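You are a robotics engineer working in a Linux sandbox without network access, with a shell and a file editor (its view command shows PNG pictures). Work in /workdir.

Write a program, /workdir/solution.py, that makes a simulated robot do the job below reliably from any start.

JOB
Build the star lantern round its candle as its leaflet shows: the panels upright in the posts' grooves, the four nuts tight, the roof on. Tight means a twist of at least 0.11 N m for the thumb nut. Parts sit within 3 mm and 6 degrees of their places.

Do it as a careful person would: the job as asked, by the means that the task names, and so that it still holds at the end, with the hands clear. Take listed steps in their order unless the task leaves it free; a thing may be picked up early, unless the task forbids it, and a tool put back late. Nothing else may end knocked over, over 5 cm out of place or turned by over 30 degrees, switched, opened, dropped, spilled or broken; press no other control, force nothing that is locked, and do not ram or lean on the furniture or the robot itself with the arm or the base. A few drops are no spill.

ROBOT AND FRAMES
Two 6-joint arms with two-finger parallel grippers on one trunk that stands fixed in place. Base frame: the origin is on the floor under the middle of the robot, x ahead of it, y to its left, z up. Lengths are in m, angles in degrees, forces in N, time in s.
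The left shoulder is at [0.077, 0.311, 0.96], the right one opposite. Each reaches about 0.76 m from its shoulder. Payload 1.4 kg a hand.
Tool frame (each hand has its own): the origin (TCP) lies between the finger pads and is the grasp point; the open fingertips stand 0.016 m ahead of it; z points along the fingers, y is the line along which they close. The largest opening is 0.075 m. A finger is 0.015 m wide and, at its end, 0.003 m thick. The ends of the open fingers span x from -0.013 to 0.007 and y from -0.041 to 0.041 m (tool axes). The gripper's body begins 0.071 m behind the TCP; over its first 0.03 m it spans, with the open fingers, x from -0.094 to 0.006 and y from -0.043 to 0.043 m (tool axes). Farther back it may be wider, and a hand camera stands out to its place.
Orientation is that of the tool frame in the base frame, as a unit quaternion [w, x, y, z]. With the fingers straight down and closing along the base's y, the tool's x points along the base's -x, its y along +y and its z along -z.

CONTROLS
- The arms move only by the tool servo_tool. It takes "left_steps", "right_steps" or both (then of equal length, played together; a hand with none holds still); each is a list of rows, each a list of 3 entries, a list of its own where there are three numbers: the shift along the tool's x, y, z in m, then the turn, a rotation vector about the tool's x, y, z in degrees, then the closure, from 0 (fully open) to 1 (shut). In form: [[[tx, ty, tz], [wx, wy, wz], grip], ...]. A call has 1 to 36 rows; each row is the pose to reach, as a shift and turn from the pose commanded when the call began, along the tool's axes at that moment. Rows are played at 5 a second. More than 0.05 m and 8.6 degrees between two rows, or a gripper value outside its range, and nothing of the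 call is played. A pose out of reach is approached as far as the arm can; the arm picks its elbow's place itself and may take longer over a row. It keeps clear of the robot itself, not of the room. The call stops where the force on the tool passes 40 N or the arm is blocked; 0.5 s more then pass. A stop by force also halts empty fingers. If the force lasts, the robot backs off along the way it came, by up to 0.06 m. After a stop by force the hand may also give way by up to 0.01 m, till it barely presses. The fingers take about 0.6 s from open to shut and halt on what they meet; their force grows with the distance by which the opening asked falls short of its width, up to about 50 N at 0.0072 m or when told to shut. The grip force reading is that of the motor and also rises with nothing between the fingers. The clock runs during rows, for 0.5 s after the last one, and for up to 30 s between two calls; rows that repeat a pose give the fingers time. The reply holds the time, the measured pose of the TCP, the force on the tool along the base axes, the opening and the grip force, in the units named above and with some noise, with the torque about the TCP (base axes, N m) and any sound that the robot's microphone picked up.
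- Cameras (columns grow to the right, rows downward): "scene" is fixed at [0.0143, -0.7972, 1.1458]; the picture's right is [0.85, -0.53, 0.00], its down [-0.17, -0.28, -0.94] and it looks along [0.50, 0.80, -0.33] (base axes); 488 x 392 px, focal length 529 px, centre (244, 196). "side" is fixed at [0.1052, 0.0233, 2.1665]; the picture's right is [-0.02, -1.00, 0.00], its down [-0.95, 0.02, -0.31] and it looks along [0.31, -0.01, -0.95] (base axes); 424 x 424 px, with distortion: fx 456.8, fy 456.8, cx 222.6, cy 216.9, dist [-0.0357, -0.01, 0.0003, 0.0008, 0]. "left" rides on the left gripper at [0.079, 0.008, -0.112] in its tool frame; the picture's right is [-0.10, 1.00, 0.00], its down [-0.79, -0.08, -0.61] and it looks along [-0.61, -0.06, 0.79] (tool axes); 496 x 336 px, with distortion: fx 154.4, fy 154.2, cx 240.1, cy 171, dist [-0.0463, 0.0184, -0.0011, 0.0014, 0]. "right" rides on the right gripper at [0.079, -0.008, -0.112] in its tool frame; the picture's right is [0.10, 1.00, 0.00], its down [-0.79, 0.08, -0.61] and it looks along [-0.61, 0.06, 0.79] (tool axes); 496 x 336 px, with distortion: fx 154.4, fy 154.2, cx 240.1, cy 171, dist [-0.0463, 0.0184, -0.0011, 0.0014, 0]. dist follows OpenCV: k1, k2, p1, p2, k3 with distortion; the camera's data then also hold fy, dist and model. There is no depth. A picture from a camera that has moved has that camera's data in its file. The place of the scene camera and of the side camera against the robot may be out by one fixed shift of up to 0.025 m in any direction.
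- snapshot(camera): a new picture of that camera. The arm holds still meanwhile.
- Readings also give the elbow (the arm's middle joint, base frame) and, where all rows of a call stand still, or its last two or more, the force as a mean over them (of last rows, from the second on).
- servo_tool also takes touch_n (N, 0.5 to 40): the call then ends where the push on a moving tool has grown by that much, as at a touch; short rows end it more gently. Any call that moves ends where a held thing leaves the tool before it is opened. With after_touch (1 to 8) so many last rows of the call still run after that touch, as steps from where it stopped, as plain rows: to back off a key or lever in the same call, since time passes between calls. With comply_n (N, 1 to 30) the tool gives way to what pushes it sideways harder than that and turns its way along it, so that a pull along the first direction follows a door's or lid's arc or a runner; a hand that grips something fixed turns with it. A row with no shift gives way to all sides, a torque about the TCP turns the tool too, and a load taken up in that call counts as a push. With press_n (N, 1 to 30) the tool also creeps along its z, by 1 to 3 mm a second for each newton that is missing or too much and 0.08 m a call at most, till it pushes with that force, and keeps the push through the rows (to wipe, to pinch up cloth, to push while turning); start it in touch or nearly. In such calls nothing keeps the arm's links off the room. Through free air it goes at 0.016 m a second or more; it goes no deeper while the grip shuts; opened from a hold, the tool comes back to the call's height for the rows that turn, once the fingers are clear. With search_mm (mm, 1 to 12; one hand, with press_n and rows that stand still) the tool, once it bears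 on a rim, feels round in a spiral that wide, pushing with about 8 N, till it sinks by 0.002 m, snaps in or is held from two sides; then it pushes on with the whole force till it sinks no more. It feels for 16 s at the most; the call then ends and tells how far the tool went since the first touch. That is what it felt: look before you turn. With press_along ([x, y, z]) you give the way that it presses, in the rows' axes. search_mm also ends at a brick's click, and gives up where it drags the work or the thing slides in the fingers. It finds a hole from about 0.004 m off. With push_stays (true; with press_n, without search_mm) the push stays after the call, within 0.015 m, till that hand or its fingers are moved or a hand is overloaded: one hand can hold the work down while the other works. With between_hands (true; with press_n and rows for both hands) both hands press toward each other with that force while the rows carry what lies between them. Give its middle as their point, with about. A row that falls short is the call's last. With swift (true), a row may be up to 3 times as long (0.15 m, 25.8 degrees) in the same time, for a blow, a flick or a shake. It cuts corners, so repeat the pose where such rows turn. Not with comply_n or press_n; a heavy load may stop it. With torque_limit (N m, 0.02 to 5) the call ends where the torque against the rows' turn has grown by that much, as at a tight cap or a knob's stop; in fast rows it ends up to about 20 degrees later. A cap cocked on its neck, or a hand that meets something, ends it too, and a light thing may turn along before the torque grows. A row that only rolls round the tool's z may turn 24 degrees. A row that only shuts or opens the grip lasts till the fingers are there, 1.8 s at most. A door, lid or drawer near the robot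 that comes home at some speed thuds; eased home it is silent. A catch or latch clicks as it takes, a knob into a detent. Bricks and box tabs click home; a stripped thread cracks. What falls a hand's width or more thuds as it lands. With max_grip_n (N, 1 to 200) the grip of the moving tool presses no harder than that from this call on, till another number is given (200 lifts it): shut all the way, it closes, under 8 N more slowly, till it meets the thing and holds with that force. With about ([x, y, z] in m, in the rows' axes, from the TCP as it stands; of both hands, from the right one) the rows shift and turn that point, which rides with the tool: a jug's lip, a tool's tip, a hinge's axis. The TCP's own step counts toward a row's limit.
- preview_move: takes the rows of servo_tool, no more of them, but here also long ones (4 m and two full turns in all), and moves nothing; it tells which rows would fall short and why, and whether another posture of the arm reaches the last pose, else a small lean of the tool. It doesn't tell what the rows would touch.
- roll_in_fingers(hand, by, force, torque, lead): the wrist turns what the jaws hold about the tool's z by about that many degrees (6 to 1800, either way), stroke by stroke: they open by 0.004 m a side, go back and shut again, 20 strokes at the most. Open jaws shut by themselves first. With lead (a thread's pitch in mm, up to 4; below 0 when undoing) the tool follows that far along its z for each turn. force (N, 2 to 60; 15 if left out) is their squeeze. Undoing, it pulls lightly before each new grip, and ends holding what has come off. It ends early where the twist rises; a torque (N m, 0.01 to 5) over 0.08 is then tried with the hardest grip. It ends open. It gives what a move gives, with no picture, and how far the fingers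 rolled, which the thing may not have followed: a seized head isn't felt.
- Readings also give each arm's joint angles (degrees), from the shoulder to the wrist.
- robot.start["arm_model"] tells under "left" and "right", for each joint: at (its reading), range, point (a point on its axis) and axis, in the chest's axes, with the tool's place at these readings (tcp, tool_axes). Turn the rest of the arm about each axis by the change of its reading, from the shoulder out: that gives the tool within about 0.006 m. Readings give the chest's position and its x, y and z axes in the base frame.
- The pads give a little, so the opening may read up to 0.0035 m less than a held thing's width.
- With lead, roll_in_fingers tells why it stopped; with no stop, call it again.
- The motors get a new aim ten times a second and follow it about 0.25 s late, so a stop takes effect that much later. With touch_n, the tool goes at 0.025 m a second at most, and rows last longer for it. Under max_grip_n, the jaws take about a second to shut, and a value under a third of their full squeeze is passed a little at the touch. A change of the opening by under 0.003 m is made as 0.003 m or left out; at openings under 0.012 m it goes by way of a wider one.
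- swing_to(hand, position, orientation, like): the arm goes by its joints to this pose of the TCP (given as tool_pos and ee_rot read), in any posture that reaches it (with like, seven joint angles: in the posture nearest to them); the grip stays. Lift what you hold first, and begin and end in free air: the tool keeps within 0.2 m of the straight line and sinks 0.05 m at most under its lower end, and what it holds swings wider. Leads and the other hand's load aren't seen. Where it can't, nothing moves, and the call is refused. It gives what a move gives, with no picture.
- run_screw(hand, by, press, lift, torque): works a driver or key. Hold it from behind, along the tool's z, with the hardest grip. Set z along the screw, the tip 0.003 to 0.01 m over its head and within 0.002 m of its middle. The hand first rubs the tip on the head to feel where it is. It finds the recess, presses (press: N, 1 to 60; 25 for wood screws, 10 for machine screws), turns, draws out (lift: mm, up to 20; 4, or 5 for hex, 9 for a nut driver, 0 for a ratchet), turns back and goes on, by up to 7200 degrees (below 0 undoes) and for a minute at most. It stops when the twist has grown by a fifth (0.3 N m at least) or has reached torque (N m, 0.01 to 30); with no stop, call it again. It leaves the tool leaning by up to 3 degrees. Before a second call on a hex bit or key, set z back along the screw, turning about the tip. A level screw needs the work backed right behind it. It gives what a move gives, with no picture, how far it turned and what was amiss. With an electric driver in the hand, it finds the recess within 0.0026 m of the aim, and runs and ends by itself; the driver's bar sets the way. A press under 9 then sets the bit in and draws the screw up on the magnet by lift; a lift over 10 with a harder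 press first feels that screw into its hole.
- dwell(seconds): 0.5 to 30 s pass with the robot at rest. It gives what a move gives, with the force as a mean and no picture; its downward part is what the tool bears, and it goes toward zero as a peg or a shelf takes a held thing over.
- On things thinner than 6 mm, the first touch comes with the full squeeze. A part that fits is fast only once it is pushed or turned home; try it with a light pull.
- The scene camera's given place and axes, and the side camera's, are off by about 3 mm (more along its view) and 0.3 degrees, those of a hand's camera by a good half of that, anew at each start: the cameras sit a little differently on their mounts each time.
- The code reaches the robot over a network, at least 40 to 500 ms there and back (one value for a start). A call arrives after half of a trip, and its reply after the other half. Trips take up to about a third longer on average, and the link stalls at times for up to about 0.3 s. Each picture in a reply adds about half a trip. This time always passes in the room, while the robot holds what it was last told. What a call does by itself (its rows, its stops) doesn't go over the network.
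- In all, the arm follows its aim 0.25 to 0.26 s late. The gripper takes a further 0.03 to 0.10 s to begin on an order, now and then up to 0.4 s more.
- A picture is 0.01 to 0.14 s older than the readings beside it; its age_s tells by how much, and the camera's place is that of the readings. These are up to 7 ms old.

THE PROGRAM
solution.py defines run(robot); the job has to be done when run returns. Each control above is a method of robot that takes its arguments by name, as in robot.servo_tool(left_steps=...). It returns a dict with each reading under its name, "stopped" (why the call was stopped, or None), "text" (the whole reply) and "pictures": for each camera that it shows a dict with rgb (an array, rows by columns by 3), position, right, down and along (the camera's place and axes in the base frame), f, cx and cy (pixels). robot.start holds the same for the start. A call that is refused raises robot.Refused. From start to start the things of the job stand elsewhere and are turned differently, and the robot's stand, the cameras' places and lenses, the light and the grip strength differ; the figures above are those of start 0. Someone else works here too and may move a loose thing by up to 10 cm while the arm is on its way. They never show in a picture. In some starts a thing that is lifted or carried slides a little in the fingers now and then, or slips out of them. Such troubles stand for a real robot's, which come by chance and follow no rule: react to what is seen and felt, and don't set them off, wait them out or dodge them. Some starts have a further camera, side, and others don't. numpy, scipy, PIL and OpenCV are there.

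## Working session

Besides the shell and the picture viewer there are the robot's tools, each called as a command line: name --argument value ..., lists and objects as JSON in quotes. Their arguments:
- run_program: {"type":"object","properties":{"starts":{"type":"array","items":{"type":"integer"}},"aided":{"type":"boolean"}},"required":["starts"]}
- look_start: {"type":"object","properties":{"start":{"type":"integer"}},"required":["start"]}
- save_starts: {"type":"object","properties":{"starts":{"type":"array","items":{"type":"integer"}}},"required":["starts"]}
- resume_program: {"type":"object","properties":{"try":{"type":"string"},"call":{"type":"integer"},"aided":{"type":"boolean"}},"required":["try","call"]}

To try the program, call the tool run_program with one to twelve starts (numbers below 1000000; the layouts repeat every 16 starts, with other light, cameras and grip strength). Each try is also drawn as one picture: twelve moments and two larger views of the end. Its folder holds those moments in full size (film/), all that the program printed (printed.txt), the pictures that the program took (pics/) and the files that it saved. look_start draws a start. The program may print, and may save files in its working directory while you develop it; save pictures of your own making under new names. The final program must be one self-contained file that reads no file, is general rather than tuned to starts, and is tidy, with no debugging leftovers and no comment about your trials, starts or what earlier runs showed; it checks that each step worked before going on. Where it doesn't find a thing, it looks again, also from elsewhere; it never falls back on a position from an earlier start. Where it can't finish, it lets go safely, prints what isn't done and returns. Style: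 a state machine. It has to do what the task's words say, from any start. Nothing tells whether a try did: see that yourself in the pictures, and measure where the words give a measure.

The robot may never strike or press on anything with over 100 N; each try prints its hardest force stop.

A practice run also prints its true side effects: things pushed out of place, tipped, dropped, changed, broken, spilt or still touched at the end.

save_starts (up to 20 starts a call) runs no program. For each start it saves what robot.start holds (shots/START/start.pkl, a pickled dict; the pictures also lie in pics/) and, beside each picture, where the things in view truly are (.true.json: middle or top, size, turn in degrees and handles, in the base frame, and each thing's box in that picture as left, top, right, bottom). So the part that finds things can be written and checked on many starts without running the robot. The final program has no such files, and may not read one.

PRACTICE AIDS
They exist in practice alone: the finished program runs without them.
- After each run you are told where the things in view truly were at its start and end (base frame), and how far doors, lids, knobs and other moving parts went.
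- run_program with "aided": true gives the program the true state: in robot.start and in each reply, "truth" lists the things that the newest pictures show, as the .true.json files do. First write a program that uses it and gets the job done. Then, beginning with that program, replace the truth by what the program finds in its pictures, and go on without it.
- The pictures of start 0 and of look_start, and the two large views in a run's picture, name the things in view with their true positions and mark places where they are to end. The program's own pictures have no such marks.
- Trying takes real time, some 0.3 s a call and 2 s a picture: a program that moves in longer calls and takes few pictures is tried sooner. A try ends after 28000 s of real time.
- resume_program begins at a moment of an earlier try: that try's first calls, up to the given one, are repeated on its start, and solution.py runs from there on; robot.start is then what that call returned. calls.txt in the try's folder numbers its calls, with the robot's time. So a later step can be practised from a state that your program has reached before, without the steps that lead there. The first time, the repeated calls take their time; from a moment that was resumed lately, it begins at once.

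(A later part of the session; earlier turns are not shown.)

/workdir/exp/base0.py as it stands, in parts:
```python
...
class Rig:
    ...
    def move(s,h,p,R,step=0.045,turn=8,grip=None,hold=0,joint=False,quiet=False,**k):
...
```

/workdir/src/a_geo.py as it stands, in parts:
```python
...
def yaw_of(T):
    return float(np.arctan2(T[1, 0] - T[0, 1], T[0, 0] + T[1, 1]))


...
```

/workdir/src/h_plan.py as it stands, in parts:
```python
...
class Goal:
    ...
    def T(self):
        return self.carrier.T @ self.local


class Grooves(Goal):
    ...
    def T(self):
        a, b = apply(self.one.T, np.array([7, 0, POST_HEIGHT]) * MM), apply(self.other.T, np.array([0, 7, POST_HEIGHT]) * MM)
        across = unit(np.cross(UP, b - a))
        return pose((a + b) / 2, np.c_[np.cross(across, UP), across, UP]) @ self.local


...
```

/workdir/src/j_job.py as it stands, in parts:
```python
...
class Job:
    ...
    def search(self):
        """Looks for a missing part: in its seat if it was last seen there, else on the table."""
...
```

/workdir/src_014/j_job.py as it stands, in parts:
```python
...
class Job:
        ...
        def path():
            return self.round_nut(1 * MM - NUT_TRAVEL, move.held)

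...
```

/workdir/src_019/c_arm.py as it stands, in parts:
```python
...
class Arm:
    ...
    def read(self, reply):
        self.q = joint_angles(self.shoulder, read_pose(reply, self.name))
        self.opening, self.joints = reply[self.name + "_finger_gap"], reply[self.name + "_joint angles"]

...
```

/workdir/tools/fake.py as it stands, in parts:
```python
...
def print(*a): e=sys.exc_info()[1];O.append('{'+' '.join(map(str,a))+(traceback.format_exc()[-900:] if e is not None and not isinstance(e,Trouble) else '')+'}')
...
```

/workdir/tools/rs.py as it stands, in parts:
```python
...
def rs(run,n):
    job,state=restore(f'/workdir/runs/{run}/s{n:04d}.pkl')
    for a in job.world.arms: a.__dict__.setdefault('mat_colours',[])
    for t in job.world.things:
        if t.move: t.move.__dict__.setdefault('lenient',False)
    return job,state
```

```bash
cd /workdir; python tools/nuts.py $(ls runs | grep ^018_) | cut -c1-330; nproc; free -g | head -2
```

```text
== 018_start80

#558 Sl:?g17.3 S:? S:? S:? S:? S:? S:? S:? S:? S:? S:? |T2441:?b87 g16.0 4 5 16 14 12 9 8 11 12 8 14 16 11 9 14 12 13 13 17 18 14 17 15 26 
#715 Sl:?g17.5 S:? S:? S:? S:? S:? S:? S:? S:? S:? S:? |T2439:?b84 g16.0 16 15 16 16 14 14 17 18 17 20 18 19 10 16 16 18 15 17 21 21 19 16 20 15 20 16 18 21 19 15 21 21 23 18 18 21 
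#871 Sl:? S:? S:? S:? S:? S:? S:? S:? S:? S:? S:?g14.7 <screw: stopped in row 1 (left hand): the held thi> 
#963 Sl:?g17.3 |T2661:?b80 g16.5 -2 -3 0 10 9 24 29 
#1046 Sl:? S:? S:? S:? S:? S:? S:? S:? S:? S:?g17.3 |T2338:?b80 g17.0 17 21 16 13 10 6 5 0 -2 2 -2 14 19 24 26
== 018_start82

#603 Sl:? S:? S:? S:? S:? S:? S:? S:? S:? S:? S:? <screw: stopped in row 1 (left hand): the held thi> 
#685 Sl:?g17.3 |T2734:?b86 g16.8 14 20 22 20 13 18 14 17 16 10 6 2 1 -4 1 8 5 16 9 13 7 12 12 12 10 11 13 13 11 14 19 12 11 16 12 14 16 13 13 11 15 14 17 14 16 17 16 14 16 19 25 24 26 
#788 Sl:? S:? S:? S:? S:? S:? S:? S:? S:? S:?!t14 |T2157:?b80 g16.5 0 -4 -4 2 5 8 5 7 8 14 15 15 12 16 19 16 11 16 20 18 18 20 19 19 26 
#939 Sr:? S:? S:? S:? S:? S:? S:? S:? S:? S:?g17.3 |T2279:?b78 g16.5 23 24 21 24 26 
#1076 Sl:? S:? S:? S:? S:? S:? S:? S:? S:? S:? S:?!t16g17.5 |T2410:?b76 g16.5 28
== 018_start83

#600 Sl:?g17.2 S:?g17.2 S:? S:? S:? S:? S:? S:? S:? S:?!t17 |T2192:?b-3 g15.6 6 15 17 22 26 
#729 Sl:? S:? S:? S:? S:? S:? S:? S:? S:? S:? S:? |T2439:?b-5 g16.0 6 19 22 20 27 
#872 Sl:? S:? S:? S:? S:? S:? S:? S:? S:? S:? S:?g17.2 |T2505:?b-5 g16.8 4 5 3 -5 -1 17 20 22 23 23 24 
#1010 Sl:? S:? S:? S:? S:? S:? S:? S:? S:? S:?g17.2 |T2278:?b-5 g16.8 16 19 22 14 16 12 12 15 8 4 6 -1 -2 9 20 19 22 24 26
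== 018_start84

#582 Sl:? S:? S:? S:? S:? S:? S:? S:? S:? S:?g17.1 S:?!t7 |T2296:?b89 g16.7 7 7 6 4 5 6 8 18 24 22 25 24 
#730 Sl:? S:? S:? S:? S:? S:? S:? S:? S:? S:? S:? |T2438:?b88 g16.7 20 28 
#858 Sl:?g17.5 S:?g17.5 S:? S:? S:? S:? S:? S:? S:? S:? S:? |T2438:?b88 g16.0 10 14 19 22 25 23 29 
#1043 Sl:? S:? S:? S:? S:? S:? S:? S:? S:? S:?g17.1 S:?!t7 |T2295:?b88 g16.7 10 12 7 5 6 6 15 12 15 17 17 14 19 19 22 12 20 15 21 24 24 31
== 018_start85

#638 Sl:? S:? S:? S:? S:? S:? S:? S:? S:? S:?!t15 |T2178:?b0 g16.6 15 15 12 16 20 18 12 22 22 17 25 20 24 
#776 Sl:? S:? S:? S:? S:? S:? S:? S:? S:? S:?g17.2 |T2278:?b-1 g16.8 19 21 22 25 25 28 
#899 Sl:? S:? S:? S:? S:? S:? S:? S:? S:? S:?!t17 |T2205:?b-1 g16.8 13 8 13 15 12 10 14 5 2 -2 2 13 11 16 19 17 21 21 23 20 
#1049 Sl:? S:? S:? S:? S:? S:? S:? S:? S:? S:?g17.2 S:?g17.2 |T2504:?b-6 g16.8 19 23 22 15 20 18 21 16 14 17 11 7 8 2 4 -5 6 10 9 12 10 13 9 21 13 15 13 19 14 16 15 17 17 20 17 17 16 16 16 20 18 22 18 17 18 14 17 17 21 19 14 22 23 16 20 16 19 21 16 20 17 17 20 17 17 19 25 20 23
== 018_start86

#577 Sl:? S:? S:? S:? S:? S:? S:? S:? S:? S:?!t16 |T2184:?b-2 g16.0 19 20 21 22 18 24 
#697 Sl:? S:? S:? S:? S:? S:? S:? S:? S:? S:?!t18g17.2 |T2208:?b-3 g16.4 6 6 2 8 14 12 15 18 16 18 20 19 24 25 
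#827 Sl:?g17.2 S:? S:? S:? S:? S:? S:? S:? S:? S:?!t15 |T2177:?b-4 g16.8 14 16 17 17 24 21 20 19 17 19 22 24 
#971 Sl:? S:? S:? S:? S:? S:? S:? S:? S:? S:?!t15 |T2181:?b-5 g16.4 16 14 19 14 18 21 21 19 23 23
== 018_start87

#623 Sl:? S:? S:? S:? S:? S:? S:? S:? S:? S:?!t16 |T2184:?b72 g16.5 14 18 13 16 22 18 20 22 21 22 
#747 Sl:? S:? S:? S:? S:? S:? S:? S:? S:? S:? |T2338:?b70 g16.7 4 1 1 -1 -1 6 16 22 21 25 26 
#872 Sl:? S:? S:? S:? S:? S:? S:? S:? S:? S:?!t16 |T2131:?b69 g16.0 15 18 20 18 21 15 16 21 24 22 23 
#1026 Sl:?g17.4 S:?g17.4 S:? S:? S:? S:? S:? S:? S:? S:? S:? |T2436:?b69 g16.0 28
== 018_start89

#600 Sl:? S:? S:? S:? S:? S:? S:? S:? S:? S:?!t16 |T2187:?b-4 g16.0 11 15 6 12 14 12 16 15 17 20 17 19 23 22 23 
#733 Sl:? S:? S:? S:? S:? S:? S:? S:? S:? S:?!t18 |T2212:?b-6 g16.7 14 16 12 15 10 13 12 15 11 12 9 7 -2 -3 5 8 21 23 27 
#880 Sl:?g17.3 S:? S:? S:? S:? S:?g17.3 S:?g17.7 S:? S:? S:? S:? S:? S:? S:? S:?g17.3 S:?g17.3 S:? S:? S:? S:? S:?g17.3 S:?g17.3 S:? S:? S:? S:?g17.3 S:? S:? |T2334:?b-17 g16.7 16 19 22 25 22 27 
#1145 Sl:? S:? S:? S:? S:? S:? S:? S:? S:? S:? S:? |T2504:?b-17 g16.7 9 9 5 4 1 9 16 18 17 17 17 18 16 23 18 21 16 22 22
== 018_start92

#596 Sr:? S:? S:? S:? S:? S:? S:? S:? S:? S:?g17.5 S:?!t6 |T2239:?b176 g16.7 14 11 10 8 5 -5 0 6 12 16 22 19 20 20 19 25 
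#741 Sl:? S:? S:? S:? S:? S:? S:? S:? S:? S:?!t18 |T2210:?b173 g16.7 12 10 7 3 1 5 10 15 19 20 19 20 20 21 24 
#872 Sl:? S:? S:? S:? S:? S:? S:? S:? S:? S:?!t15 |T2181:?b172 g16.0 14 17 15 17 15 14 16 16 25 20 20 25 
#1013 Sl:? S:? S:? S:? S:? S:? S:? S:? S:? S:?g17.5 S:? |T2438:?b171 g16.7 22 27
== 018_start93

#580 Sl:? S:? S:? S:? S:? S:? S:? S:? S:? S:? S:? |T2504:?b89 g16.6 11 15 7 10 -1 3 0 7 16 12 19 29 
#705 Sl:? S:? S:? S:? S:? S:? S:? S:? S:? S:?!t22 |T2250:?b88 g16.6 11 18 16 14 7 12 1 5 4 0 8 15 20 22 20 23 13 10 7 16 5 10 8 7 10 10 12 13 5 7 4 
#910 Sr:?g17.4 S:? S:? S:? S:? S:? S:? S:? S:? S:? S:?!t21 |T2472:?b53 g16.3 2 -4 10 13 17 7 15 4 5 2 10 16 9 8 9 9 10 13 6 12 21 25 27 
#1079 Sl:? S:? S:? S:? S:? S:? S:? S:? S:? S:? S:? S:? S:? S:? S:? S:? S:? S:? S:? S:? S:? S:? S:? S:? S:?g17.4 |T2328:?b24 g17.0 21 19 20 22 21 18
== 018_start94

#684 Sl:? S:? S:? S:? S:? S:? S:? S:? S:? S:?!t18 |T2209:?b89 g16.5 17 8 13 13 6 5 8 7 12 12 12 7 6 2 14 15 16 18 15 18 20 20 18 19 19 18 15 20 27 
#854 Sl:? S:? S:? S:? S:?g17.2 S:?g17.4 S:? S:? S:? S:? S:? S:?g17.2 S:?g17.6 S:? S:? S:? S:? S:?g17.2 S:?g17.4 S:? S:? S:? S:?g17.4 S:? S:? S:?g17.4 S:?!t8 |T2183:?b68 g16.5 10 9 1 5 15 19 13 14 16 16 18 22 17 19 19 19 19 21 18 16 22 23 26 
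#1127 Sl:? S:? S:? S:? S:? S:? S:? S:? S:? S:?!t16 |T2181:?b65 g15.8 13 14 15 17 20 18 19 23 24 
#1268 Sl:?g17.2 S:?g17.4 S:?g17.4 S:? S:? S:? S:? S:? S:? S:? S:?!t3 |T2216:?b64 g15.8 22 25 24 24 29
== 018_start95

#578 Sl:? S:? S:? S:? S:? S:? S:? S:? S:? S:?!t16 |T2235:?b88 g16.0 13 14 16 16 14 20 20 19 24 21 22 
#713 Sl:?g17.5 S:? S:? S:? S:? S:? S:? S:? S:? S:? S:?!t13 |T2369:?b86 g16.8 11 11 12 13 9 14 12 6 2 -3 10 15 12 22 24 25 21 23 
#861 Sl:? S:? S:? S:? S:? S:? S:? S:? S:? S:?!t26 |T2216:?b77 g16.5 23 28 
#992 Sl:? S:? S:? S:? S:? S:? S:? S:? S:? S:? S:? |T2438:?b76 g16.5 15 16 18 17 20 21 17 19 20 23 28
2
               total        used        free      shared  buff/cache   available
Mem:               3           0           1           0           2           3
```

```bash
cd /workdir; cat /tmp/k.py; ls -la /tmp/tw.pkl /tmp/k.npy; cat tools/rs.py; ls runs/018_start80 | head -20; grep -n "twist#" -B6 runs/018_start80/out.txt | head -40
```

```text
exec(open('/workdir/tools/rs.py').read())
exec('def stream'+open('/workdir/tools/sh.py').read().split('def stream')[1].split('def looks')[0])
import re
D=[]
for d in sorted(glob.glob('/workdir/runs/018_*')):
    run=os.path.basename(d);calls=[]
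    for n,e in enumerate(stream(d+'/log.pkl')):
        calls.append(None if n==0 or e[0]=='snapshot' else (e[0],e[1],{k:v for k,v in e[2].items() if k not in('pictures','text')}))
    lines=open(d+'/out.txt').read().split('\n')
    for i,l in enumerate(lines):
        if l.startswith('#') and ' tighten nut' in l:
            n0=int(l.split()[0][1:]);hand=l.split()[6];ns=[]
            for m in lines[i+1:]:
                if m.startswith('#'): break
                g=re.match(r'\s+twist#(\d+)',m)
                if g: ns.append(int(g[1]))
            if not ns or not os.path.exists(f'{d}/s{n0:04d}.pkl'): continue
            job,_=rs(run,n0);arm=job.move.arm;aim=arm.aim
            for n in range(n0+1,ns[-1]+1):
                c=calls[n]
                if c and c[0]=='servo_tool' and hand+'_steps' in c[1]:
                    r=c[1][hand+'_steps'][-1];aim=aim@pose(r[0],rot_exp(np.array(r[1])*DEG))
                    if n in ns:
                        q=joint_angles(arm.shoulder,read_pose(c[2],hand));qc=joint_angles(arm.shoulder,aim);fr=link_frames(arm.shoulder,q)
                        J=np.array([np.r_[np.cross(T[:3,a],fr[6][:3,3]-T[:3,3]),T[:3,a]] for T,a in zip(fr,JOINT_AXES)])
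                        w=np.r_[c[2][hand+'_contact_force'],c[2][hand+'_moment']]
                        D.append(np.r_[qc-q,-J@w,q,hand=='left',int(run[-2:])])
D=np.array(D);np.save('/tmp/k.npy',D);print(len(D))
for j in range(6):
    x,y=D[:,6+j],D[:,j]/DEG;k=x@y/(x@x);a=np.polyfit(x,y,1)
    print(j,'deg per Nm',round(k,2),'affine',a.round(2),'res',np.std(y-k*x).round(3),'tau',x.mean().round(2),x.std().round(2),'dq',y.mean().round(2),y.std().round(2), 'per run',[round(float(x[s]@y[s]/(x[s]@x[s])),2) for s in (D[:,-1]==r for r in np.unique(D[:,-1]))])
-rw-r--r-- 1 agent agent  114688 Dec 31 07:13 /tmp/k.npy
-rw-r--r-- 1 agent agent 1006968 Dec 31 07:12 /tmp/tw.pkl
exec(open('/workdir/tools/p1.py').read().split("def do(")[0])
def rs(run,n):
    job,state=restore(f'/workdir/runs/{run}/s{n:04d}.pkl')
    for a in job.world.arms: a.__dict__.setdefault('mat_colours',[])
    for t in job.world.things:
        if t.move: t.move.__dict__.setdefault('lenient',False)
    return job,state
calls.txt
film
film.png
log.pkl
out.txt
pics
poses.pkl
printed.txt
s0039.pkl
s0043.pkl
s0052.pkl
s0056.pkl
s0061.pkl
s0065.pkl
s0075.pkl
s0079.pkl
s0084.pkl
s0088.pkl
s0100.pkl
s0101.pkl
406-     turn#631 stop=None M[0.02 0.04 0.11] F[-1 -2 3] roll103.8 lag[-2.8 -3.5 4.3 -0.8 0.2 0.2] gap17.0
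407-#633 t=1404 r=4422 cpu=151 screw nut left turned2219
408-   look#635 l goal[-0.2 -0.0 -5.1 -0.0 -0.1 -0.0] m[0.14 0.83 301.70] base[411.3 128.7] 86.9
409-     turn#638 stop=None M[0.04 0.00 0.04] F[-1 -1 3] roll103.9 lag[-1.4 -2.9 4.1 -0.6 -0.2 0.2] gap17.0
410-#640 t=1424 r=4546 cpu=152 tighten nut left turned2441
411-   look#642 l goal[-0.1 0.0 -4.6 -0.0 -0.1 -0.0] m[0.14 0.85 310.53] base[411.2 128.5] 86.8
412:     twist#645 stop=None M[0.10 0.16 0.04] F[-2 1 5] roll-102.5 lag[1.6 -1.9 12.2 -0.9 -1.1 0.2] gap16.0
413:     twist#646 stop=None M[0.16 0.22 0.05] F[1 0 6] roll-100.5 lag[2.0 -2.1 12.1 -1.3 -0.7 0.9] gap15.8
414:     twist#647 stop=None M[0.12 0.18 0.16] F[-2 0 6] roll-98.6 lag[2.0 -2.2 12.0 -1.2 -0.8 1.5] gap15.8
415:     twist#648 stop=None M[0.14 0.26 0.14] F[-2 1 6] roll-96.7 lag[2.7 -2.5 13.8 -1.4 -0.7 1.2] gap15.8
416:     twist#649 stop=None M[0.23 0.31 0.12] F[1 -0 8] roll-95.2 lag[2.6 -2.4 14.1 -1.5 -0.8 1.2] gap15.8
417:     twist#650 stop=None M[0.20 0.23 0.09] F[2 -0 8] roll-93.2 lag[2.4 -2.5 14.1 -1.6 -0.8 1.1] gap15.8
418:     twist#651 stop=None M[0.17 0.26 0.08] F[-1 1 7] roll-91.3 lag[2.6 -2.6 14.1 -1.6 -0.6 1.3] gap15.8
419:     twist#652 stop=None M[0.27 0.27 0.11] F[-0 1 6] roll-89.3 lag[2.3 -2.5 13.9 -1.7 -0.8 1.5] gap15.8
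420:     twist#653 stop=None M[0.18 0.25 0.12] F[0 -0 7] roll-87.2 lag[2.2 -2.5 13.9 -1.7 -0.7 1.3] gap15.8
421:     twist#654 stop=None M[0.16 0.25 0.08] F[1 1 6] roll-85.4 lag[2.4 -2.6 13.9 -1.6 -0.7 1.3] gap15.8
422:     twist#655 stop=None M[0.12 0.29 0.14] F[-1 2 7] roll-83.7 lag[2.2 -2.7 13.9 -1.7 -0.7 1.7] gap15.8
423:     twist#656 stop=None M[0.16 0.25 0.16] F[-2 1 8] roll-81.8 lag[1.9 -2.6 14.0 -1.7 -0.8 1.3] gap15.8
424:     twist#657 stop=None M[0.18 0.28 0.11] F[-2 1 7] roll-80.5 lag[2.3 -3.0 16.0 -1.7 -0.7 1.4] gap15.8
425:     twist#658 stop=None M[0.21 0.28 0.09] F[1 -0 8] roll-78.7 lag[2.3 -3.0 15.9 -1.7 -0.7 1.4] gap15.8
426:     twist#659 stop=None M[0.34 0.28 0.14] F[0 1 8] roll-76.9 lag[1.8 -3.2 15.7 -1.8 -0.8 1.7] gap15.8
427:     twist#660 stop=None M[0.22 0.26 0.12] F[-1 0 7] roll-75.3 lag[1.9 -3.4 15.7 -1.6 -0.6 1.6] gap15.8
428:     twist#661 stop=None M[0.35 0.29 0.13] F[0 0 9] roll-73.7 lag[1.6 -3.4 15.8 -1.7 -0.7 1.7] gap15.8
429:     twist#662 stop=None M[0.27 0.26 0.13] F[2 -0 8] roll-72.0 lag[1.8 -3.5 15.8 -1.6 -0.6 1.6] gap15.8
430:     twist#663 stop=None M[0.32 0.28 0.17] F[-1 1 7] roll-70.6 lag[1.6 -3.5 15.8 -1.6 -0.7 1.8] gap15.8
431:     twist#664 stop=None M[0.36 0.26 0.18] F[-1 1 8] roll-69.2 lag[1.9 -3.4 17.7 -1.7 -0.8 1.7] gap15.8
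432:     twist#665 stop=None M[0.38 0.25 0.14] F[-0 1 9] roll-67.8 lag[2.3 -3.8 19.6 -1.8 -0.8 1.5] gap15.8
433:     twist#666 stop=None M[0.31 0.25 0.17] F[-2 1 10] roll-66.4 lag[1.7 -4.1 19.6 -1.8 -0.9 1.5] gap15.8
434:     twist#667 stop=None M[0.31 0.24 0.15] F[-1 2 9] roll-65.3 lag[1.9 -4.2 19.6 -1.7 -0.7 1.6] gap15.8
435:     twist#668 stop=None M[0.21 0.22 0.26] F[0 1 10] roll-64.0 lag[1.9 -4.3 19.6 -1.7 -0.6 1.7] gap15.8
--
495-     turn#788 stop=None M[0.08 -0.02 0.07] F[-1 -1 2] roll104.3 lag[-1.0 -2.9 4.3 -0.4 -0.5 0.4] gap16.3
496-#790 t=1790 r=6316 cpu=170 screw nut left turned2217
497-   look#792 l goal[-0.1 -0.1 -4.7 0.0 -0.0 -0.0] m[0.24 0.83 314.22] base[411.7 124.5] 83.9
498-     turn#795 stop=None M[0.05 0.01 0.08] F[1 -2 4] roll104.3 lag[-0.1 -2.6 4.6 -0.3 -0.3 0.5] gap16.5
499-#797 t=1811 r=6457 cpu=171 tighten nut left turned2439
500-   look#799 l goal[-0.0 -0.0 -4.5 -0.0 -0.0 -0.0] m[0.24 0.85 315.26] base[411.9 124.7] 83.8
501:     twist#802 stop=None M[0.16 0.40 0.16] F[-0 -0 5] roll-104.6 lag[3.5 -2.3 11.9 -0.9 -1.1 1.5] gap16.0
502:     twist#803 stop=None M[0.17 0.46 0.15] F[-1 0 5] roll-103.1 lag[3.9 -2.5 13.7 -1.0 -1.3 1.5] gap16.0
503:     twist#804 stop=None M[0.13 0.44 0.16] F[-1 -0 6] roll-101.8 lag[3.9 -2.5 13.7 -1.1 -1.5 1.7] gap16.0
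```

```bash
cd /workdir; export OMP_NUM_THREADS=1 OPENBLAS_NUM_THREADS=1; cat > /tmp/cp.py <<'E'
exec(open('/workdir/tools/rs.py').read())
import re
R=[]
for d in sorted(glob.glob('/workdir/runs/018_*')):
    run=os.path.basename(d)
    lines=open(d+'/out.txt').read().split('\n')
    for i,l in enumerate(lines):
        if l.startswith('#') and ' tighten nut' in l:
            n0=int(l.split()[0][1:]);hand=l.split()[6];rows=[]
            for m in lines[i+1:]:
                if m.startswith('#'): break
                g=re.match(r'\s+twist#\d+ stop=\S+ M\[(.*?)\] F\[(.*?)\] roll(\S+) lag\[(.*?)\]',m)
                if g: rows.append(np.r_[[float(x) for x in g[1].split()],[float(x) for x in g[2].split()],[float(x) for x in g[4].split()]])
            if not rows or not os.path.exists(f'{d}/s{n0:04d}.pkl'): continue
            job,_=rs(run,n0);w=job.world;nut=job.move.goal.T[:2,3];c=w.base.T[:2,3];b0=np.degrees(yaw_of(w.base.T))
            nxt=[re.search(r'base\[(\S+) (\S+)\] (\S+)',m) for m in lines[i+3:]];nxt=[x for x in nxt if x]
            spin=(b0-float(nxt[0][3])) if nxt else np.nan
            rows=np.array(rows);m=rows.mean(0);M,F=m[:3],m[3:6];h=.125
            cp=np.array([-(M[1]+h*F[0]),(M[0]-h*F[1])])/F[2]*1e3
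            print(run[-2:],n0,hand[0],'nut-c',((nut-c)*1e3).round(),'q0',round(np.degrees(job.move.arm.q[0])),'n',len(rows),'M',M.round(2),'F',F.round(1),'cp-nut',cp.round(),'cp-c',(cp+(nut-c)*1e3).round(),'spin',round(spin,1))
E
python /tmp/cp.py | sort -k5,5 -s | cut -c1-170
```

```text
80 974 l nut-c [ 34. -48.] q0 -37 n 7 M [0.1  0.26 0.1 ] F [-0.6  0.4  3.9] cp-nut [-50.  12.] cp-c [-15. -36.] spin 0.1
82 1022 r nut-c [ 32. -50.] q0 32 n 5 M [-0.25  0.18  0.24] F [-1.2 -1.2  6.8] cp-nut [ -4. -15.] cp-c [ 28. -65.] spin 1.2
83 811 l nut-c [ 38. -45.] q0 -47 n 5 M [0.16 0.34 0.19] F [-0.6  1.   4.6] cp-nut [-57.   7.] cp-c [-19. -38.] spin -0.3
84 811 l nut-c [ 41. -43.] q0 -37 n 2 M [0.15 0.32 0.24] F [-1.   0.5  4. ] cp-nut [-48.  22.] cp-c [ -7. -21.] spin -0.0
85 1130 l nut-c [ 38. -46.] q0 -35 n 69 M [0.3  0.37 0.16] F [ 0.3 -0.3  6. ] cp-nut [-69.  55.] cp-c [-31.   9.] spin nan
86 1046 l nut-c [ 38. -46.] q0 -31 n 10 M [0.15 0.47 0.19] F [-0.5  0.6  5.3] cp-nut [-77.  15.] cp-c [-39. -31.] spin nan
87 1111 l nut-c [ 24. -54.] q0 -43 n 1 M [0.05 0.17 0.28] F [-2.  2.  4.] cp-nut [ 20. -50.] cp-c [  44. -104.] spin nan
89 1081 l nut-c [ 28. -52.] q0 -29 n 6 M [0.13 0.4  0.22] F [1.2 0.  6. ] cp-nut [-90.  21.] cp-c [-62. -31.] spin 0.2
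92 685 r nut-c [ 39. -45.] q0 46 n 16 M [-0.28  0.16  0.13] F [-1.1 -0.4  4.7] cp-nut [ -6. -49.] cp-c [ 33. -93.] spin 2.1
93 992 r nut-c [  9. -59.] q0 39 n 23 M [-0.25  0.13  0.11] F [-1.7 -0.5  6.9] cp-nut [ 12. -27.] cp-c [ 21. -86.] spin 29.0
93 1281 l nut-c [ 56. -22.] q0 -39 n 6 M [0.16 0.31 0.2 ] F [-0.7  0.3  5.5] cp-nut [-41.  21.] cp-c [15. -1.] spin nan
94 1051 l nut-c [ 23. -55.] q0 -29 n 23 M [0.21 0.4  0.16] F [-1.1  0.7  5.3] cp-nut [-50.  23.] cp-c [-26. -32.] spin 1.3
95 936 l nut-c [ 31. -51.] q0 -35 n 2 M [0.23 0.44 0.26] F [0. 0. 4.] cp-nut [-109.   58.] cp-c [-78.   7.] spin 0.9
94 1204 l nut-c [-20.  55.] q0 -24 n 9 M [0.12 0.39 0.18] F [-0.3  0.8  8.7] cp-nut [-40.   3.] cp-c [-60.  58.] spin 0.9
87 821 l nut-c [-24.  54.] q0 -36 n 11 M [0.03 0.24 0.11] F [-0.2  1.6  8.5] cp-nut [-25. -20.] cp-c [-50.  34.] spin 0.2
82 1159 l nut-c [-30.  51.] q0 -43 n 1 M [0.14 0.13 0.28] F [-2.  2.  6.] cp-nut [ 20. -18.] cp-c [-10.  33.] spin nan
80 1121 l nut-c [-34.  49.] q0 -30 n 15 M [0.07 0.28 0.11] F [-1.3  1.9  9.5] cp-nut [-13. -18.] cp-c [-46.  31.] spin nan
92 948 l nut-c [-36.  48.] q0 -41 n 12 M [0.16 0.3  0.18] F [-0.8  1.8  9.3] cp-nut [-22.  -7.] cp-c [-58.  40.] spin 0.9
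83 953 l nut-c [-39.  45.] q0 -47 n 11 M [0.14 0.3  0.12] F [-0.9  2.2  9. ] cp-nut [-21. -15.] cp-c [-59.  30.] spin 0.6
89 674 l nut-c [-39.  45.] q0 -26 n 15 M [0.06 0.24 0.16] F [-1.5  1.9  9.9] cp-nut [ -6. -17.] cp-c [-45.  27.] spin 0.2
84 1125 l nut-c [-40.  44.] q0 -17 n 22 M [0.11 0.34 0.16] F [-0.6  1.5  8.7] cp-nut [-31.  -9.] cp-c [-71.  35.] spin nan
86 772 l nut-c [-40.  44.] q0 -28 n 14 M [0.06 0.33 0.15] F [-1.6  1.6  8.9] cp-nut [-14. -15.] cp-c [-54.  28.] spin 0.6
93 780 l nut-c [-40.  44.] q0 -47 n 31 M [0.24 0.29 0.11] F [-0.5  1.5  9.8] cp-nut [-23.   5.] cp-c [-63.  48.] spin 34.5
95 652 l nut-c [-40.  44.] q0 -21 n 11 M [0.15 0.44 0.18] F [-1.   1.2 10.5] cp-nut [-30.   0.] cp-c [-71.  44.] spin 0.9
85 850 l nut-c [-41.  42.] q0 -30 n 6 M [0.09 0.43 0.23] F [-1.   1.5  9.8] cp-nut [-31. -10.] cp-c [-73.  32.] spin 0.4
84 664 l nut-c [-42. -42.] q0 -30 n 12 M [0.15 0.27 0.13] F [-0.8  1.7  6.2] cp-nut [-26.  -9.] cp-c [-69. -51.] spin 1.4
93 661 l nut-c [-42. -42.] q0 -55 n 12 M [0.19 0.25 0.11] F [-0.6  0.8  5.8] cp-nut [-31.  17.] cp-c [-73. -25.] spin 1.3
85 974 l nut-c [-43. -41.] q0 -39 n 20 M [0.17 0.3  0.13] F [-0.2  1.2  6.4] cp-nut [-43.   4.] cp-c [-86. -38.] spin 4.5
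86 652 l nut-c [-43. -41.] q0 -37 n 6 M [0.22 0.35 0.21] F [-1.2  0.8  8.3] cp-nut [-24.  13.] cp-c [-67. -28.] spin 1.0
94 759 l nut-c [-43. -41.] q0 -39 n 29 M [0.12 0.26 0.14] F [-1.   1.3  7.9] cp-nut [-17.  -6.] cp-c [-60. -47.] spin 21.6
80 640 l nut-c [-44. -40.] q0 -42 n 24 M [0.23 0.25 0.13] F [-0.4  0.7  7.5] cp-nut [-27.  19.] cp-c [-71. -21.] spin 2.7
83 675 l nut-c [-44. -40.] q0 -52 n 5 M [0.17 0.28 0.17] F [-0.4  1.2  6.6] cp-nut [-34.   4.] cp-c [-78. -36.] spin 1.9
95 795 l nut-c [-45. -39.] q0 -32 n 18 M [0.11 0.25 0.13] F [-0.7  1.3  6.4] cp-nut [-25.  -9.] cp-c [-69. -48.] spin 9.7
89 809 l nut-c [-46. -38.] q0 -40 n 19 M [0.09 0.25 0.12] F [-0.7  1.3  7.5] cp-nut [-22. -10.] cp-c [-67. -47.] spin 11.4
92 818 l nut-c [-47. -37.] q0 -53 n 15 M [0.19 0.24 0.14] F [0.3 0.4 6. ] cp-nut [-46.  23.] cp-c [-92. -14.] spin 1.7
82 865 l nut-c [-48. -35.] q0 -51 n 25 M [0.27 0.16 0.12] F [-0.1  0.6  6.4] cp-nut [-22.  31.] cp-c [-70.  -4.] spin 3.7
87 698 l nut-c [-53. -27.] q0 -44 n 10 M [0.21 0.27 0.19] F [0.1 1.1 8.9] cp-nut [-32.   8.] cp-c [-85. -19.] spin 1.8
85 712 l nut-c [42. 42.] q0 -20 n 13 M [0.1  0.49 0.18] F [-0.2  0.7  6.5] cp-nut [-71.   2.] cp-c [-29.  44.] spin 1.1
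84 939 l nut-c [44. 41.] q0 -27 n 7 M [0.06 0.33 0.2 ] F [-0.7  0.6  5.4] cp-nut [-45.  -2.] cp-c [-1. 39.] spin -0.3
86 903 l nut-c [44. 39.] q0 -20 n 12 M [0.02 0.44 0.19] F [-1.7  1.2  6.8] cp-nut [-34. -19.] cp-c [11. 21.] spin 0.8
82 696 l nut-c [45. 39.] q0 -40 n 53 M [0.25 0.27 0.13] F [0.3 0.2 7.3] cp-nut [-41.  30.] cp-c [ 4. 69.] spin 3.2
80 797 l nut-c [46. 37.] q0 -26 n 36 M [0.23 0.51 0.18] F [-0.2  0.2  7.6] cp-nut [-64.  27.] cp-c [-18.  65.] spin 4.3
83 1087 l nut-c [46. 38.] q0 -39 n 19 M [0.09 0.45 0.14] F [0.1 1.4 7.8] cp-nut [-60. -12.] cp-c [-14.  26.] spin nan
92 1095 l nut-c [48. 35.] q0 -40 n 2 M [0.15 0.42 0.24] F [-0.5  0.   4.5] cp-nut [-78.  32.] cp-c [-31.  67.] spin nan
95 1073 l nut-c [51. 30.] q0 -24 n 11 M [0.13 0.47 0.19] F [-0.7  0.5  6.3] cp-nut [-60.  10.] cp-c [-9. 40.] spin nan
89 1225 l nut-c [53. 28.] q0 -26 n 19 M [0.15 0.48 0.15] F [-0.7  0.9  5.9] cp-nut [-65.   6.] cp-c [-12.  33.] spin nan
87 948 l nut-c [55. 24.] q0 -29 n 11 M [0.15 0.38 0.19] F [-0.5  0.5  6.5] cp-nut [-50.  13.] cp-c [ 4. 37.] spin 0.6
94 1349 l nut-c [56. 20.] q0 -18 n 5 M [0.12 0.36 0.25] F [-0.8  0.4  7. ] cp-nut [-37.   9.] cp-c [20. 29.] spin nan
```

```bash
cd /workdir; cat tools/ed.py; sed -n 286,345p src/j_job.py; grep -n "def seats" -A22 src/h_plan.py; grep -n "class Goal" -A40 src/h_plan.py; grep -n "class Move" -A30 src/h_plan.py; grep -n "def refine" -A28 src/d_view.py; grep -n "REACHES" src/*.py
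```

```text
def sub(f,*pairs):
    import glob
    f=glob.glob(f"/workdir/src/{f}_*.py")[0] if len(f)==1 else f
    s=open(f).read()
    for a,b in pairs:
        assert s.count(a)==1,(f,a,s.count(a))
        s=s.replace(a,b)
    open(f,"w").write(s)
def cut(f,a,b,new):
    import glob
    f=glob.glob(f"/workdir/src/{f}_*.py")[0] if len(f)==1 else f
    s=open(f).read();i=s.index(a);j=s.index(b,i) if b else len(s)
    open(f,"w").write(s[:i]+new+s[j:])
        while thing.kind == "post" and more:
            world.read_grooves(thing, more)
            sure = np.abs(thing.votes[:2] - thing.votes[2:]).min() >= 5
            more = [] if sure or len(views) > 4 else self.views_of(points, 1, 0.13, views)
            views = views + more
        return "plan"

    def choices(self, seated):
        """Sets of goals for the part, best first: its seats, then places from where there may be a way to them."""
        world, thing = self.world, self.thing
        if thing is world.base:
            yield [Goal(world.mat, self.site.local @ pose(R=rot_z(k * np.pi / 2))) for k in range(4)]
            return
        if seated and thing not in self.in_the_way:
            yield seats(world, thing.kind)
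        if thing.held:
            yield [goal for goal in (self.move.goal, self.move.source) if goal.seat is None]
        turns = [rest for rest, _ in RESTS[thing.kind][thing.kind == "panel":]]
        if thing.kind in LEANS and tilt_of(thing.T) > 45 * DEG:
            turns.insert(1, rot_x(LEANS[thing.kind] * DEG))
        if thing.kind in LEANS and tilt_of(thing.T) > 150 * DEG:
            turns.insert(3, rot_x(110 * DEG))
        if thing.held:
            turns.append((inv(world.mat.T) @ thing.T)[:3, :3])
        for R, arm in itertools.product(turns, world.arms[:1 + thing.held]):
            yield rests(world, thing, R, (self.site or world.base).local, arm)

    def plan(self):
        """Plans the part's move. If its way to the seat is awkward, it is first put down in a better place."""
        thing = self.thing
        thing.plans += 1
        if thing.plans > MOST_PLANS:
            return "finish"
        for lenient in (False, True)[thing.plans > 3:]:
            moves = filter(None, (plan_move(self.world, thing, goals, lenient) for goals in self.choices(True) if goals))
            move = next(moves, None)
            if move and move.goal.entry and move.cost > AWKWARD and thing.kind in LEANS and thing.plans == 1:
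                move = min([move, *itertools.islice(moves, 1)], key=lambda move: (tilt_of(move.goal.T) > 0.1, move.cost))
            if move:
                self.move = thing.move = move
                return "take"
        raise Trouble(f"no way to move the {thing.kind}")

    # ---- states: moving a part

    def take(self):
        """Brings the hand round the part by sight, and grips it."""
        world, rig, move = self.world, self.rig, self.move
        arm, thing = move.arm, move.thing
        T = thing.T @ move.taken
        self.ready_fingers(arm, move.opening)
        self.reach(arm, shifted(T, -T[:3, 2] * BACK), [T])
        views = rig.look(arm)
        self.confirm(thing, views)
        if norm(thing.middle - apply(move.source.T, thing.shape.centre)) > 5 * MM:
            return "choose"
        if thing.kind == "post" and world.read_grooves(thing, views):
            return "plan"
        move.near = True
        if move.opening - move.width < 8 * MM:
96:def seats(world, kind):
97-    """The free seats for a kind, each with every turn that fits."""
98-    taken = [thing.seat for thing in world.parts(kind)]
99-    at, count, turns = {"post": ((-ROD, -ROD), 4, [0]), "nut": ((-ROD, -ROD), 4, ROUND),
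100-                        "panel": ((0, -ROD), 4, (0, 180)), "frame": ((0, 0), 1, SQUARE),
101-                        "roof": ((0, 0), 1, SQUARE)}.get(kind, ((0, 0), 1, range(0, 360, 5)))
102-    foot, way_in = np.r_[np.array(at) * MM, SEATING[kind][0]], SEATING[kind][1:]
103-    if kind in ("candle", "roof"):
104-        under = [thing for thing in world.parts("cup" if kind == "candle" else "frame") if thing.seat == 0]
105-        return [Goal(thing, pose(foot - UP * SEATING[thing.kind][0], rot_z(turn * DEG)), 0.0, 0, *way_in)
106-                for thing in under for turn in turns]
107-    if kind == "panel":
108-        posts = {post.seat: post for post in world.parts("post")}
109-        return [Grooves(world.base, posts[k], posts[(k + 1) % 4], turn)
110-                for k in range(4) if k not in taken for turn in turns]
111-    return [Goal(world.base, pose(R=rot_z(k * np.pi / 2)) @ pose(foot, rot_z(turn * DEG)), 0.0, k, *way_in)
112-            for k in range(count) if k not in taken for turn in turns]
113-
114-
115-def spot_grid(step):
116-    x, y = np.meshgrid(*(np.arange(-half, half + 1, step) * MM for half in MAT_HALF))
117-    return np.c_[x.ravel(), y.ravel(), np.zeros(x.size)]
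118-
67:class Goal:
68-    """A pose for a part: on the mat, or in one of the base's numbered seats.
69-
70-    The part comes down to it from the height rise, and slides into it from the height entry.
71-    """
72-
73-    def __init__(self, carrier, local, cost=0.0, seat=None, entry=0.0, rise=0.015):
74-        self.carrier, self.local, self.cost, self.seat, self.entry, self.rise = carrier, local, cost, seat, entry, rise
75-
76-    @property
77-    def T(self):
78-        return self.carrier.T @ self.local
79-
80-
81-class Grooves(Goal):
82-    """A panel's seat, which lies as the two posts stand."""
83-
84-    def __init__(self, base, one, other, turn):
85-        entry, rise = SEATING["panel"][1:]
86-        super().__init__(base, pose(-UP * entry, rot_z(turn * DEG)), 0.0, one.seat, entry, rise)
87-        self.one, self.other = one, other
88-
89-    @property
90-    def T(self):
91-        a, b = apply(self.one.T, np.array([7, 0, POST_HEIGHT]) * MM), apply(self.other.T, np.array([0, 7, POST_HEIGHT]) * MM)
92-        across = unit(np.cross(UP, b - a))
93-        return pose((a + b) / 2, np.c_[np.cross(across, UP), across, UP]) @ self.local
94-
95-
96-def seats(world, kind):
97-    """The free seats for a kind, each with every turn that fits."""
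98-    taken = [thing.seat for thing in world.parts(kind)]
99-    at, count, turns = {"post": ((-ROD, -ROD), 4, [0]), "nut": ((-ROD, -ROD), 4, ROUND),
100-                        "panel": ((0, -ROD), 4, (0, 180)), "frame": ((0, 0), 1, SQUARE),
101-                        "roof": ((0, 0), 1, SQUARE)}.get(kind, ((0, 0), 1, range(0, 360, 5)))
102-    foot, way_in = np.r_[np.array(at) * MM, SEATING[kind][0]], SEATING[kind][1:]
103-    if kind in ("candle", "roof"):
104-        under = [thing for thing in world.parts("cup" if kind == "candle" else "frame") if thing.seat == 0]
105-        return [Goal(thing, pose(foot - UP * SEATING[thing.kind][0], rot_z(turn * DEG)), 0.0, 0, *way_in)
106-                for thing in under for turn in turns]
107-    if kind == "panel":
187:class Move:
188-    """A plan to take a part, lift it by lift, and let it go at the height stop over a goal.
189-
190-    In a lenient one the fingers may graze things, and the part may be left to slide or sink the last bit.
191-    """
192-
193-    def __init__(self, world, arm, thing, k, goal, lenient=False):
194-        self.world, self.arm, self.thing, self.goal, self.lenient = world, arm, thing, goal, lenient
195-        grasps = GRASPS[thing.kind]
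196-        self.taken, self.held, self.width = grasps.taken[k], grasps.held[k], grasps.width[k]
197-        self.pinch = np.array([-MM, 0, grasps.ahead[k]])
198-        racked = thing.kind == "panel" and thing.T[2, 2] > 0.9
199-        self.lift = 0.02 if racked else 0.015
200-        self.source = Goal(world.mat, inv(world.mat.T) @ thing.T, 1.0, None, 13 * MM * racked, self.lift + 3 * MM)
201-        on_base = apply(inv(world.base.T) @ thing.T, thing.shape.tips)
202-        if thing is not world.base and (np.abs(on_base[:, :2]).max(1) < 0.062).any():
203-            self.lift, self.source.cost = max(self.lift, (ROD_TOP + 10) * MM - on_base[:, 2].min()), np.inf
204-        if (np.abs(apply(self.source.local, thing.shape.tips)[:, :2]) > np.array(MAT_HALF) * MM - 4 * MM).any():
205-            self.source.cost = np.inf
206-        self.cost, self.stop, self.opening, self.parting, self.retreat = np.inf, 0.0, None, None, None
207-        self.eyes, self.given_up, self.near, self.pressed, self.ceiling = [arm], [], False, False, 0.0
208-        self.turned, self.slack_tries = 0.0, 0
209-
210-    def opened(self, spare):
211-        return float(np.clip(self.width + 2 * spare, 0.014, 0.075))
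212-
213-    def crowding(self, space, poses, opening, load=False):
214-        """A cost for the nearness of things along the tool's way; infinite where it would touch."""
215-        cost = 0
216-        for q in self.arm.solve(np.array(poses)):
217-            if np.isnan(q[0]):
220:def refine(views, shape, T, screens, deviations, reaches, axes=np.eye(3)):
221-    """Draws a shape's pose to the edges in the views. The deviations of its middle are along the axes."""
222-    for reach in reaches:
223-        middle = pose(apply(T, shape.centre), axes)
224-        J = twists(middle) @ spun(axes) * deviations
225-        outlines = [o for o in (Outline(view, shape, T, view.screens + screens, reach) for view in views) if len(o)]
226-        step = np.zeros(6)
227-        for ease in (2.5, 1.0) if outlines else ():
228-            A, b = map(sum, zip(*(o.evidence(J @ step, ease * (0.4 + 0.2 * reach)) for o in outlines)))
229-            step = np.linalg.solve(J.T @ A @ J + np.eye(6), J.T @ b)
230-        T = middle @ nudged(np.eye(4), step * deviations) @ inv(middle) @ T
231-    return T
232-
233-
234-Merit = collections.namedtuple("Merit", "total edges tones area")
235-
236-
237-def merit(views, shape, T, screens):
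238-    """How well views bear a pose out: a sum to compare poses by, the shares of its rim and its tone, and its area."""
239-    total = rim = borne = area = matched = 0.0
240-    for view in views:
241-        outline = Outline(view, shape, T, view.screens + screens, 1.5)
242-        support = outline.support()
243-        seen, share = tone_match(view, shape, T, view.screens + screens)
244-        total += (support - np.where(outline.rim, 0.3, 0.15)).sum() + seen * (share - 0.5) / 12
245-        rim, borne = rim + outline.rim.sum(), borne + support[outline.rim].sum()
246-        area, matched = area + seen, matched + seen * share
247-    return Merit(total, borne / (rim + 10), matched / (area + 30), area)
248-
src/d_view.py:217:PUSH, REACHES = spread(5, 6, 0.1, 0.1), (14, 9, 6, 3.5, 2, 1.5)
src/d_view.py:282:    found = [refine(views, shape, start, screens, PUSH, REACHES) for _, start in tried[:4]]
src/e_world.py:246:        T = refine(views, shape, thing.T, screens, deviations, REACHES, axes)
src/j_job.py:696:        poses = [refine(views, shape, pose(axis, rot_z(-spin)) @ shifted(base.T, -axis), screens, PUSH, REACHES[1:])
```

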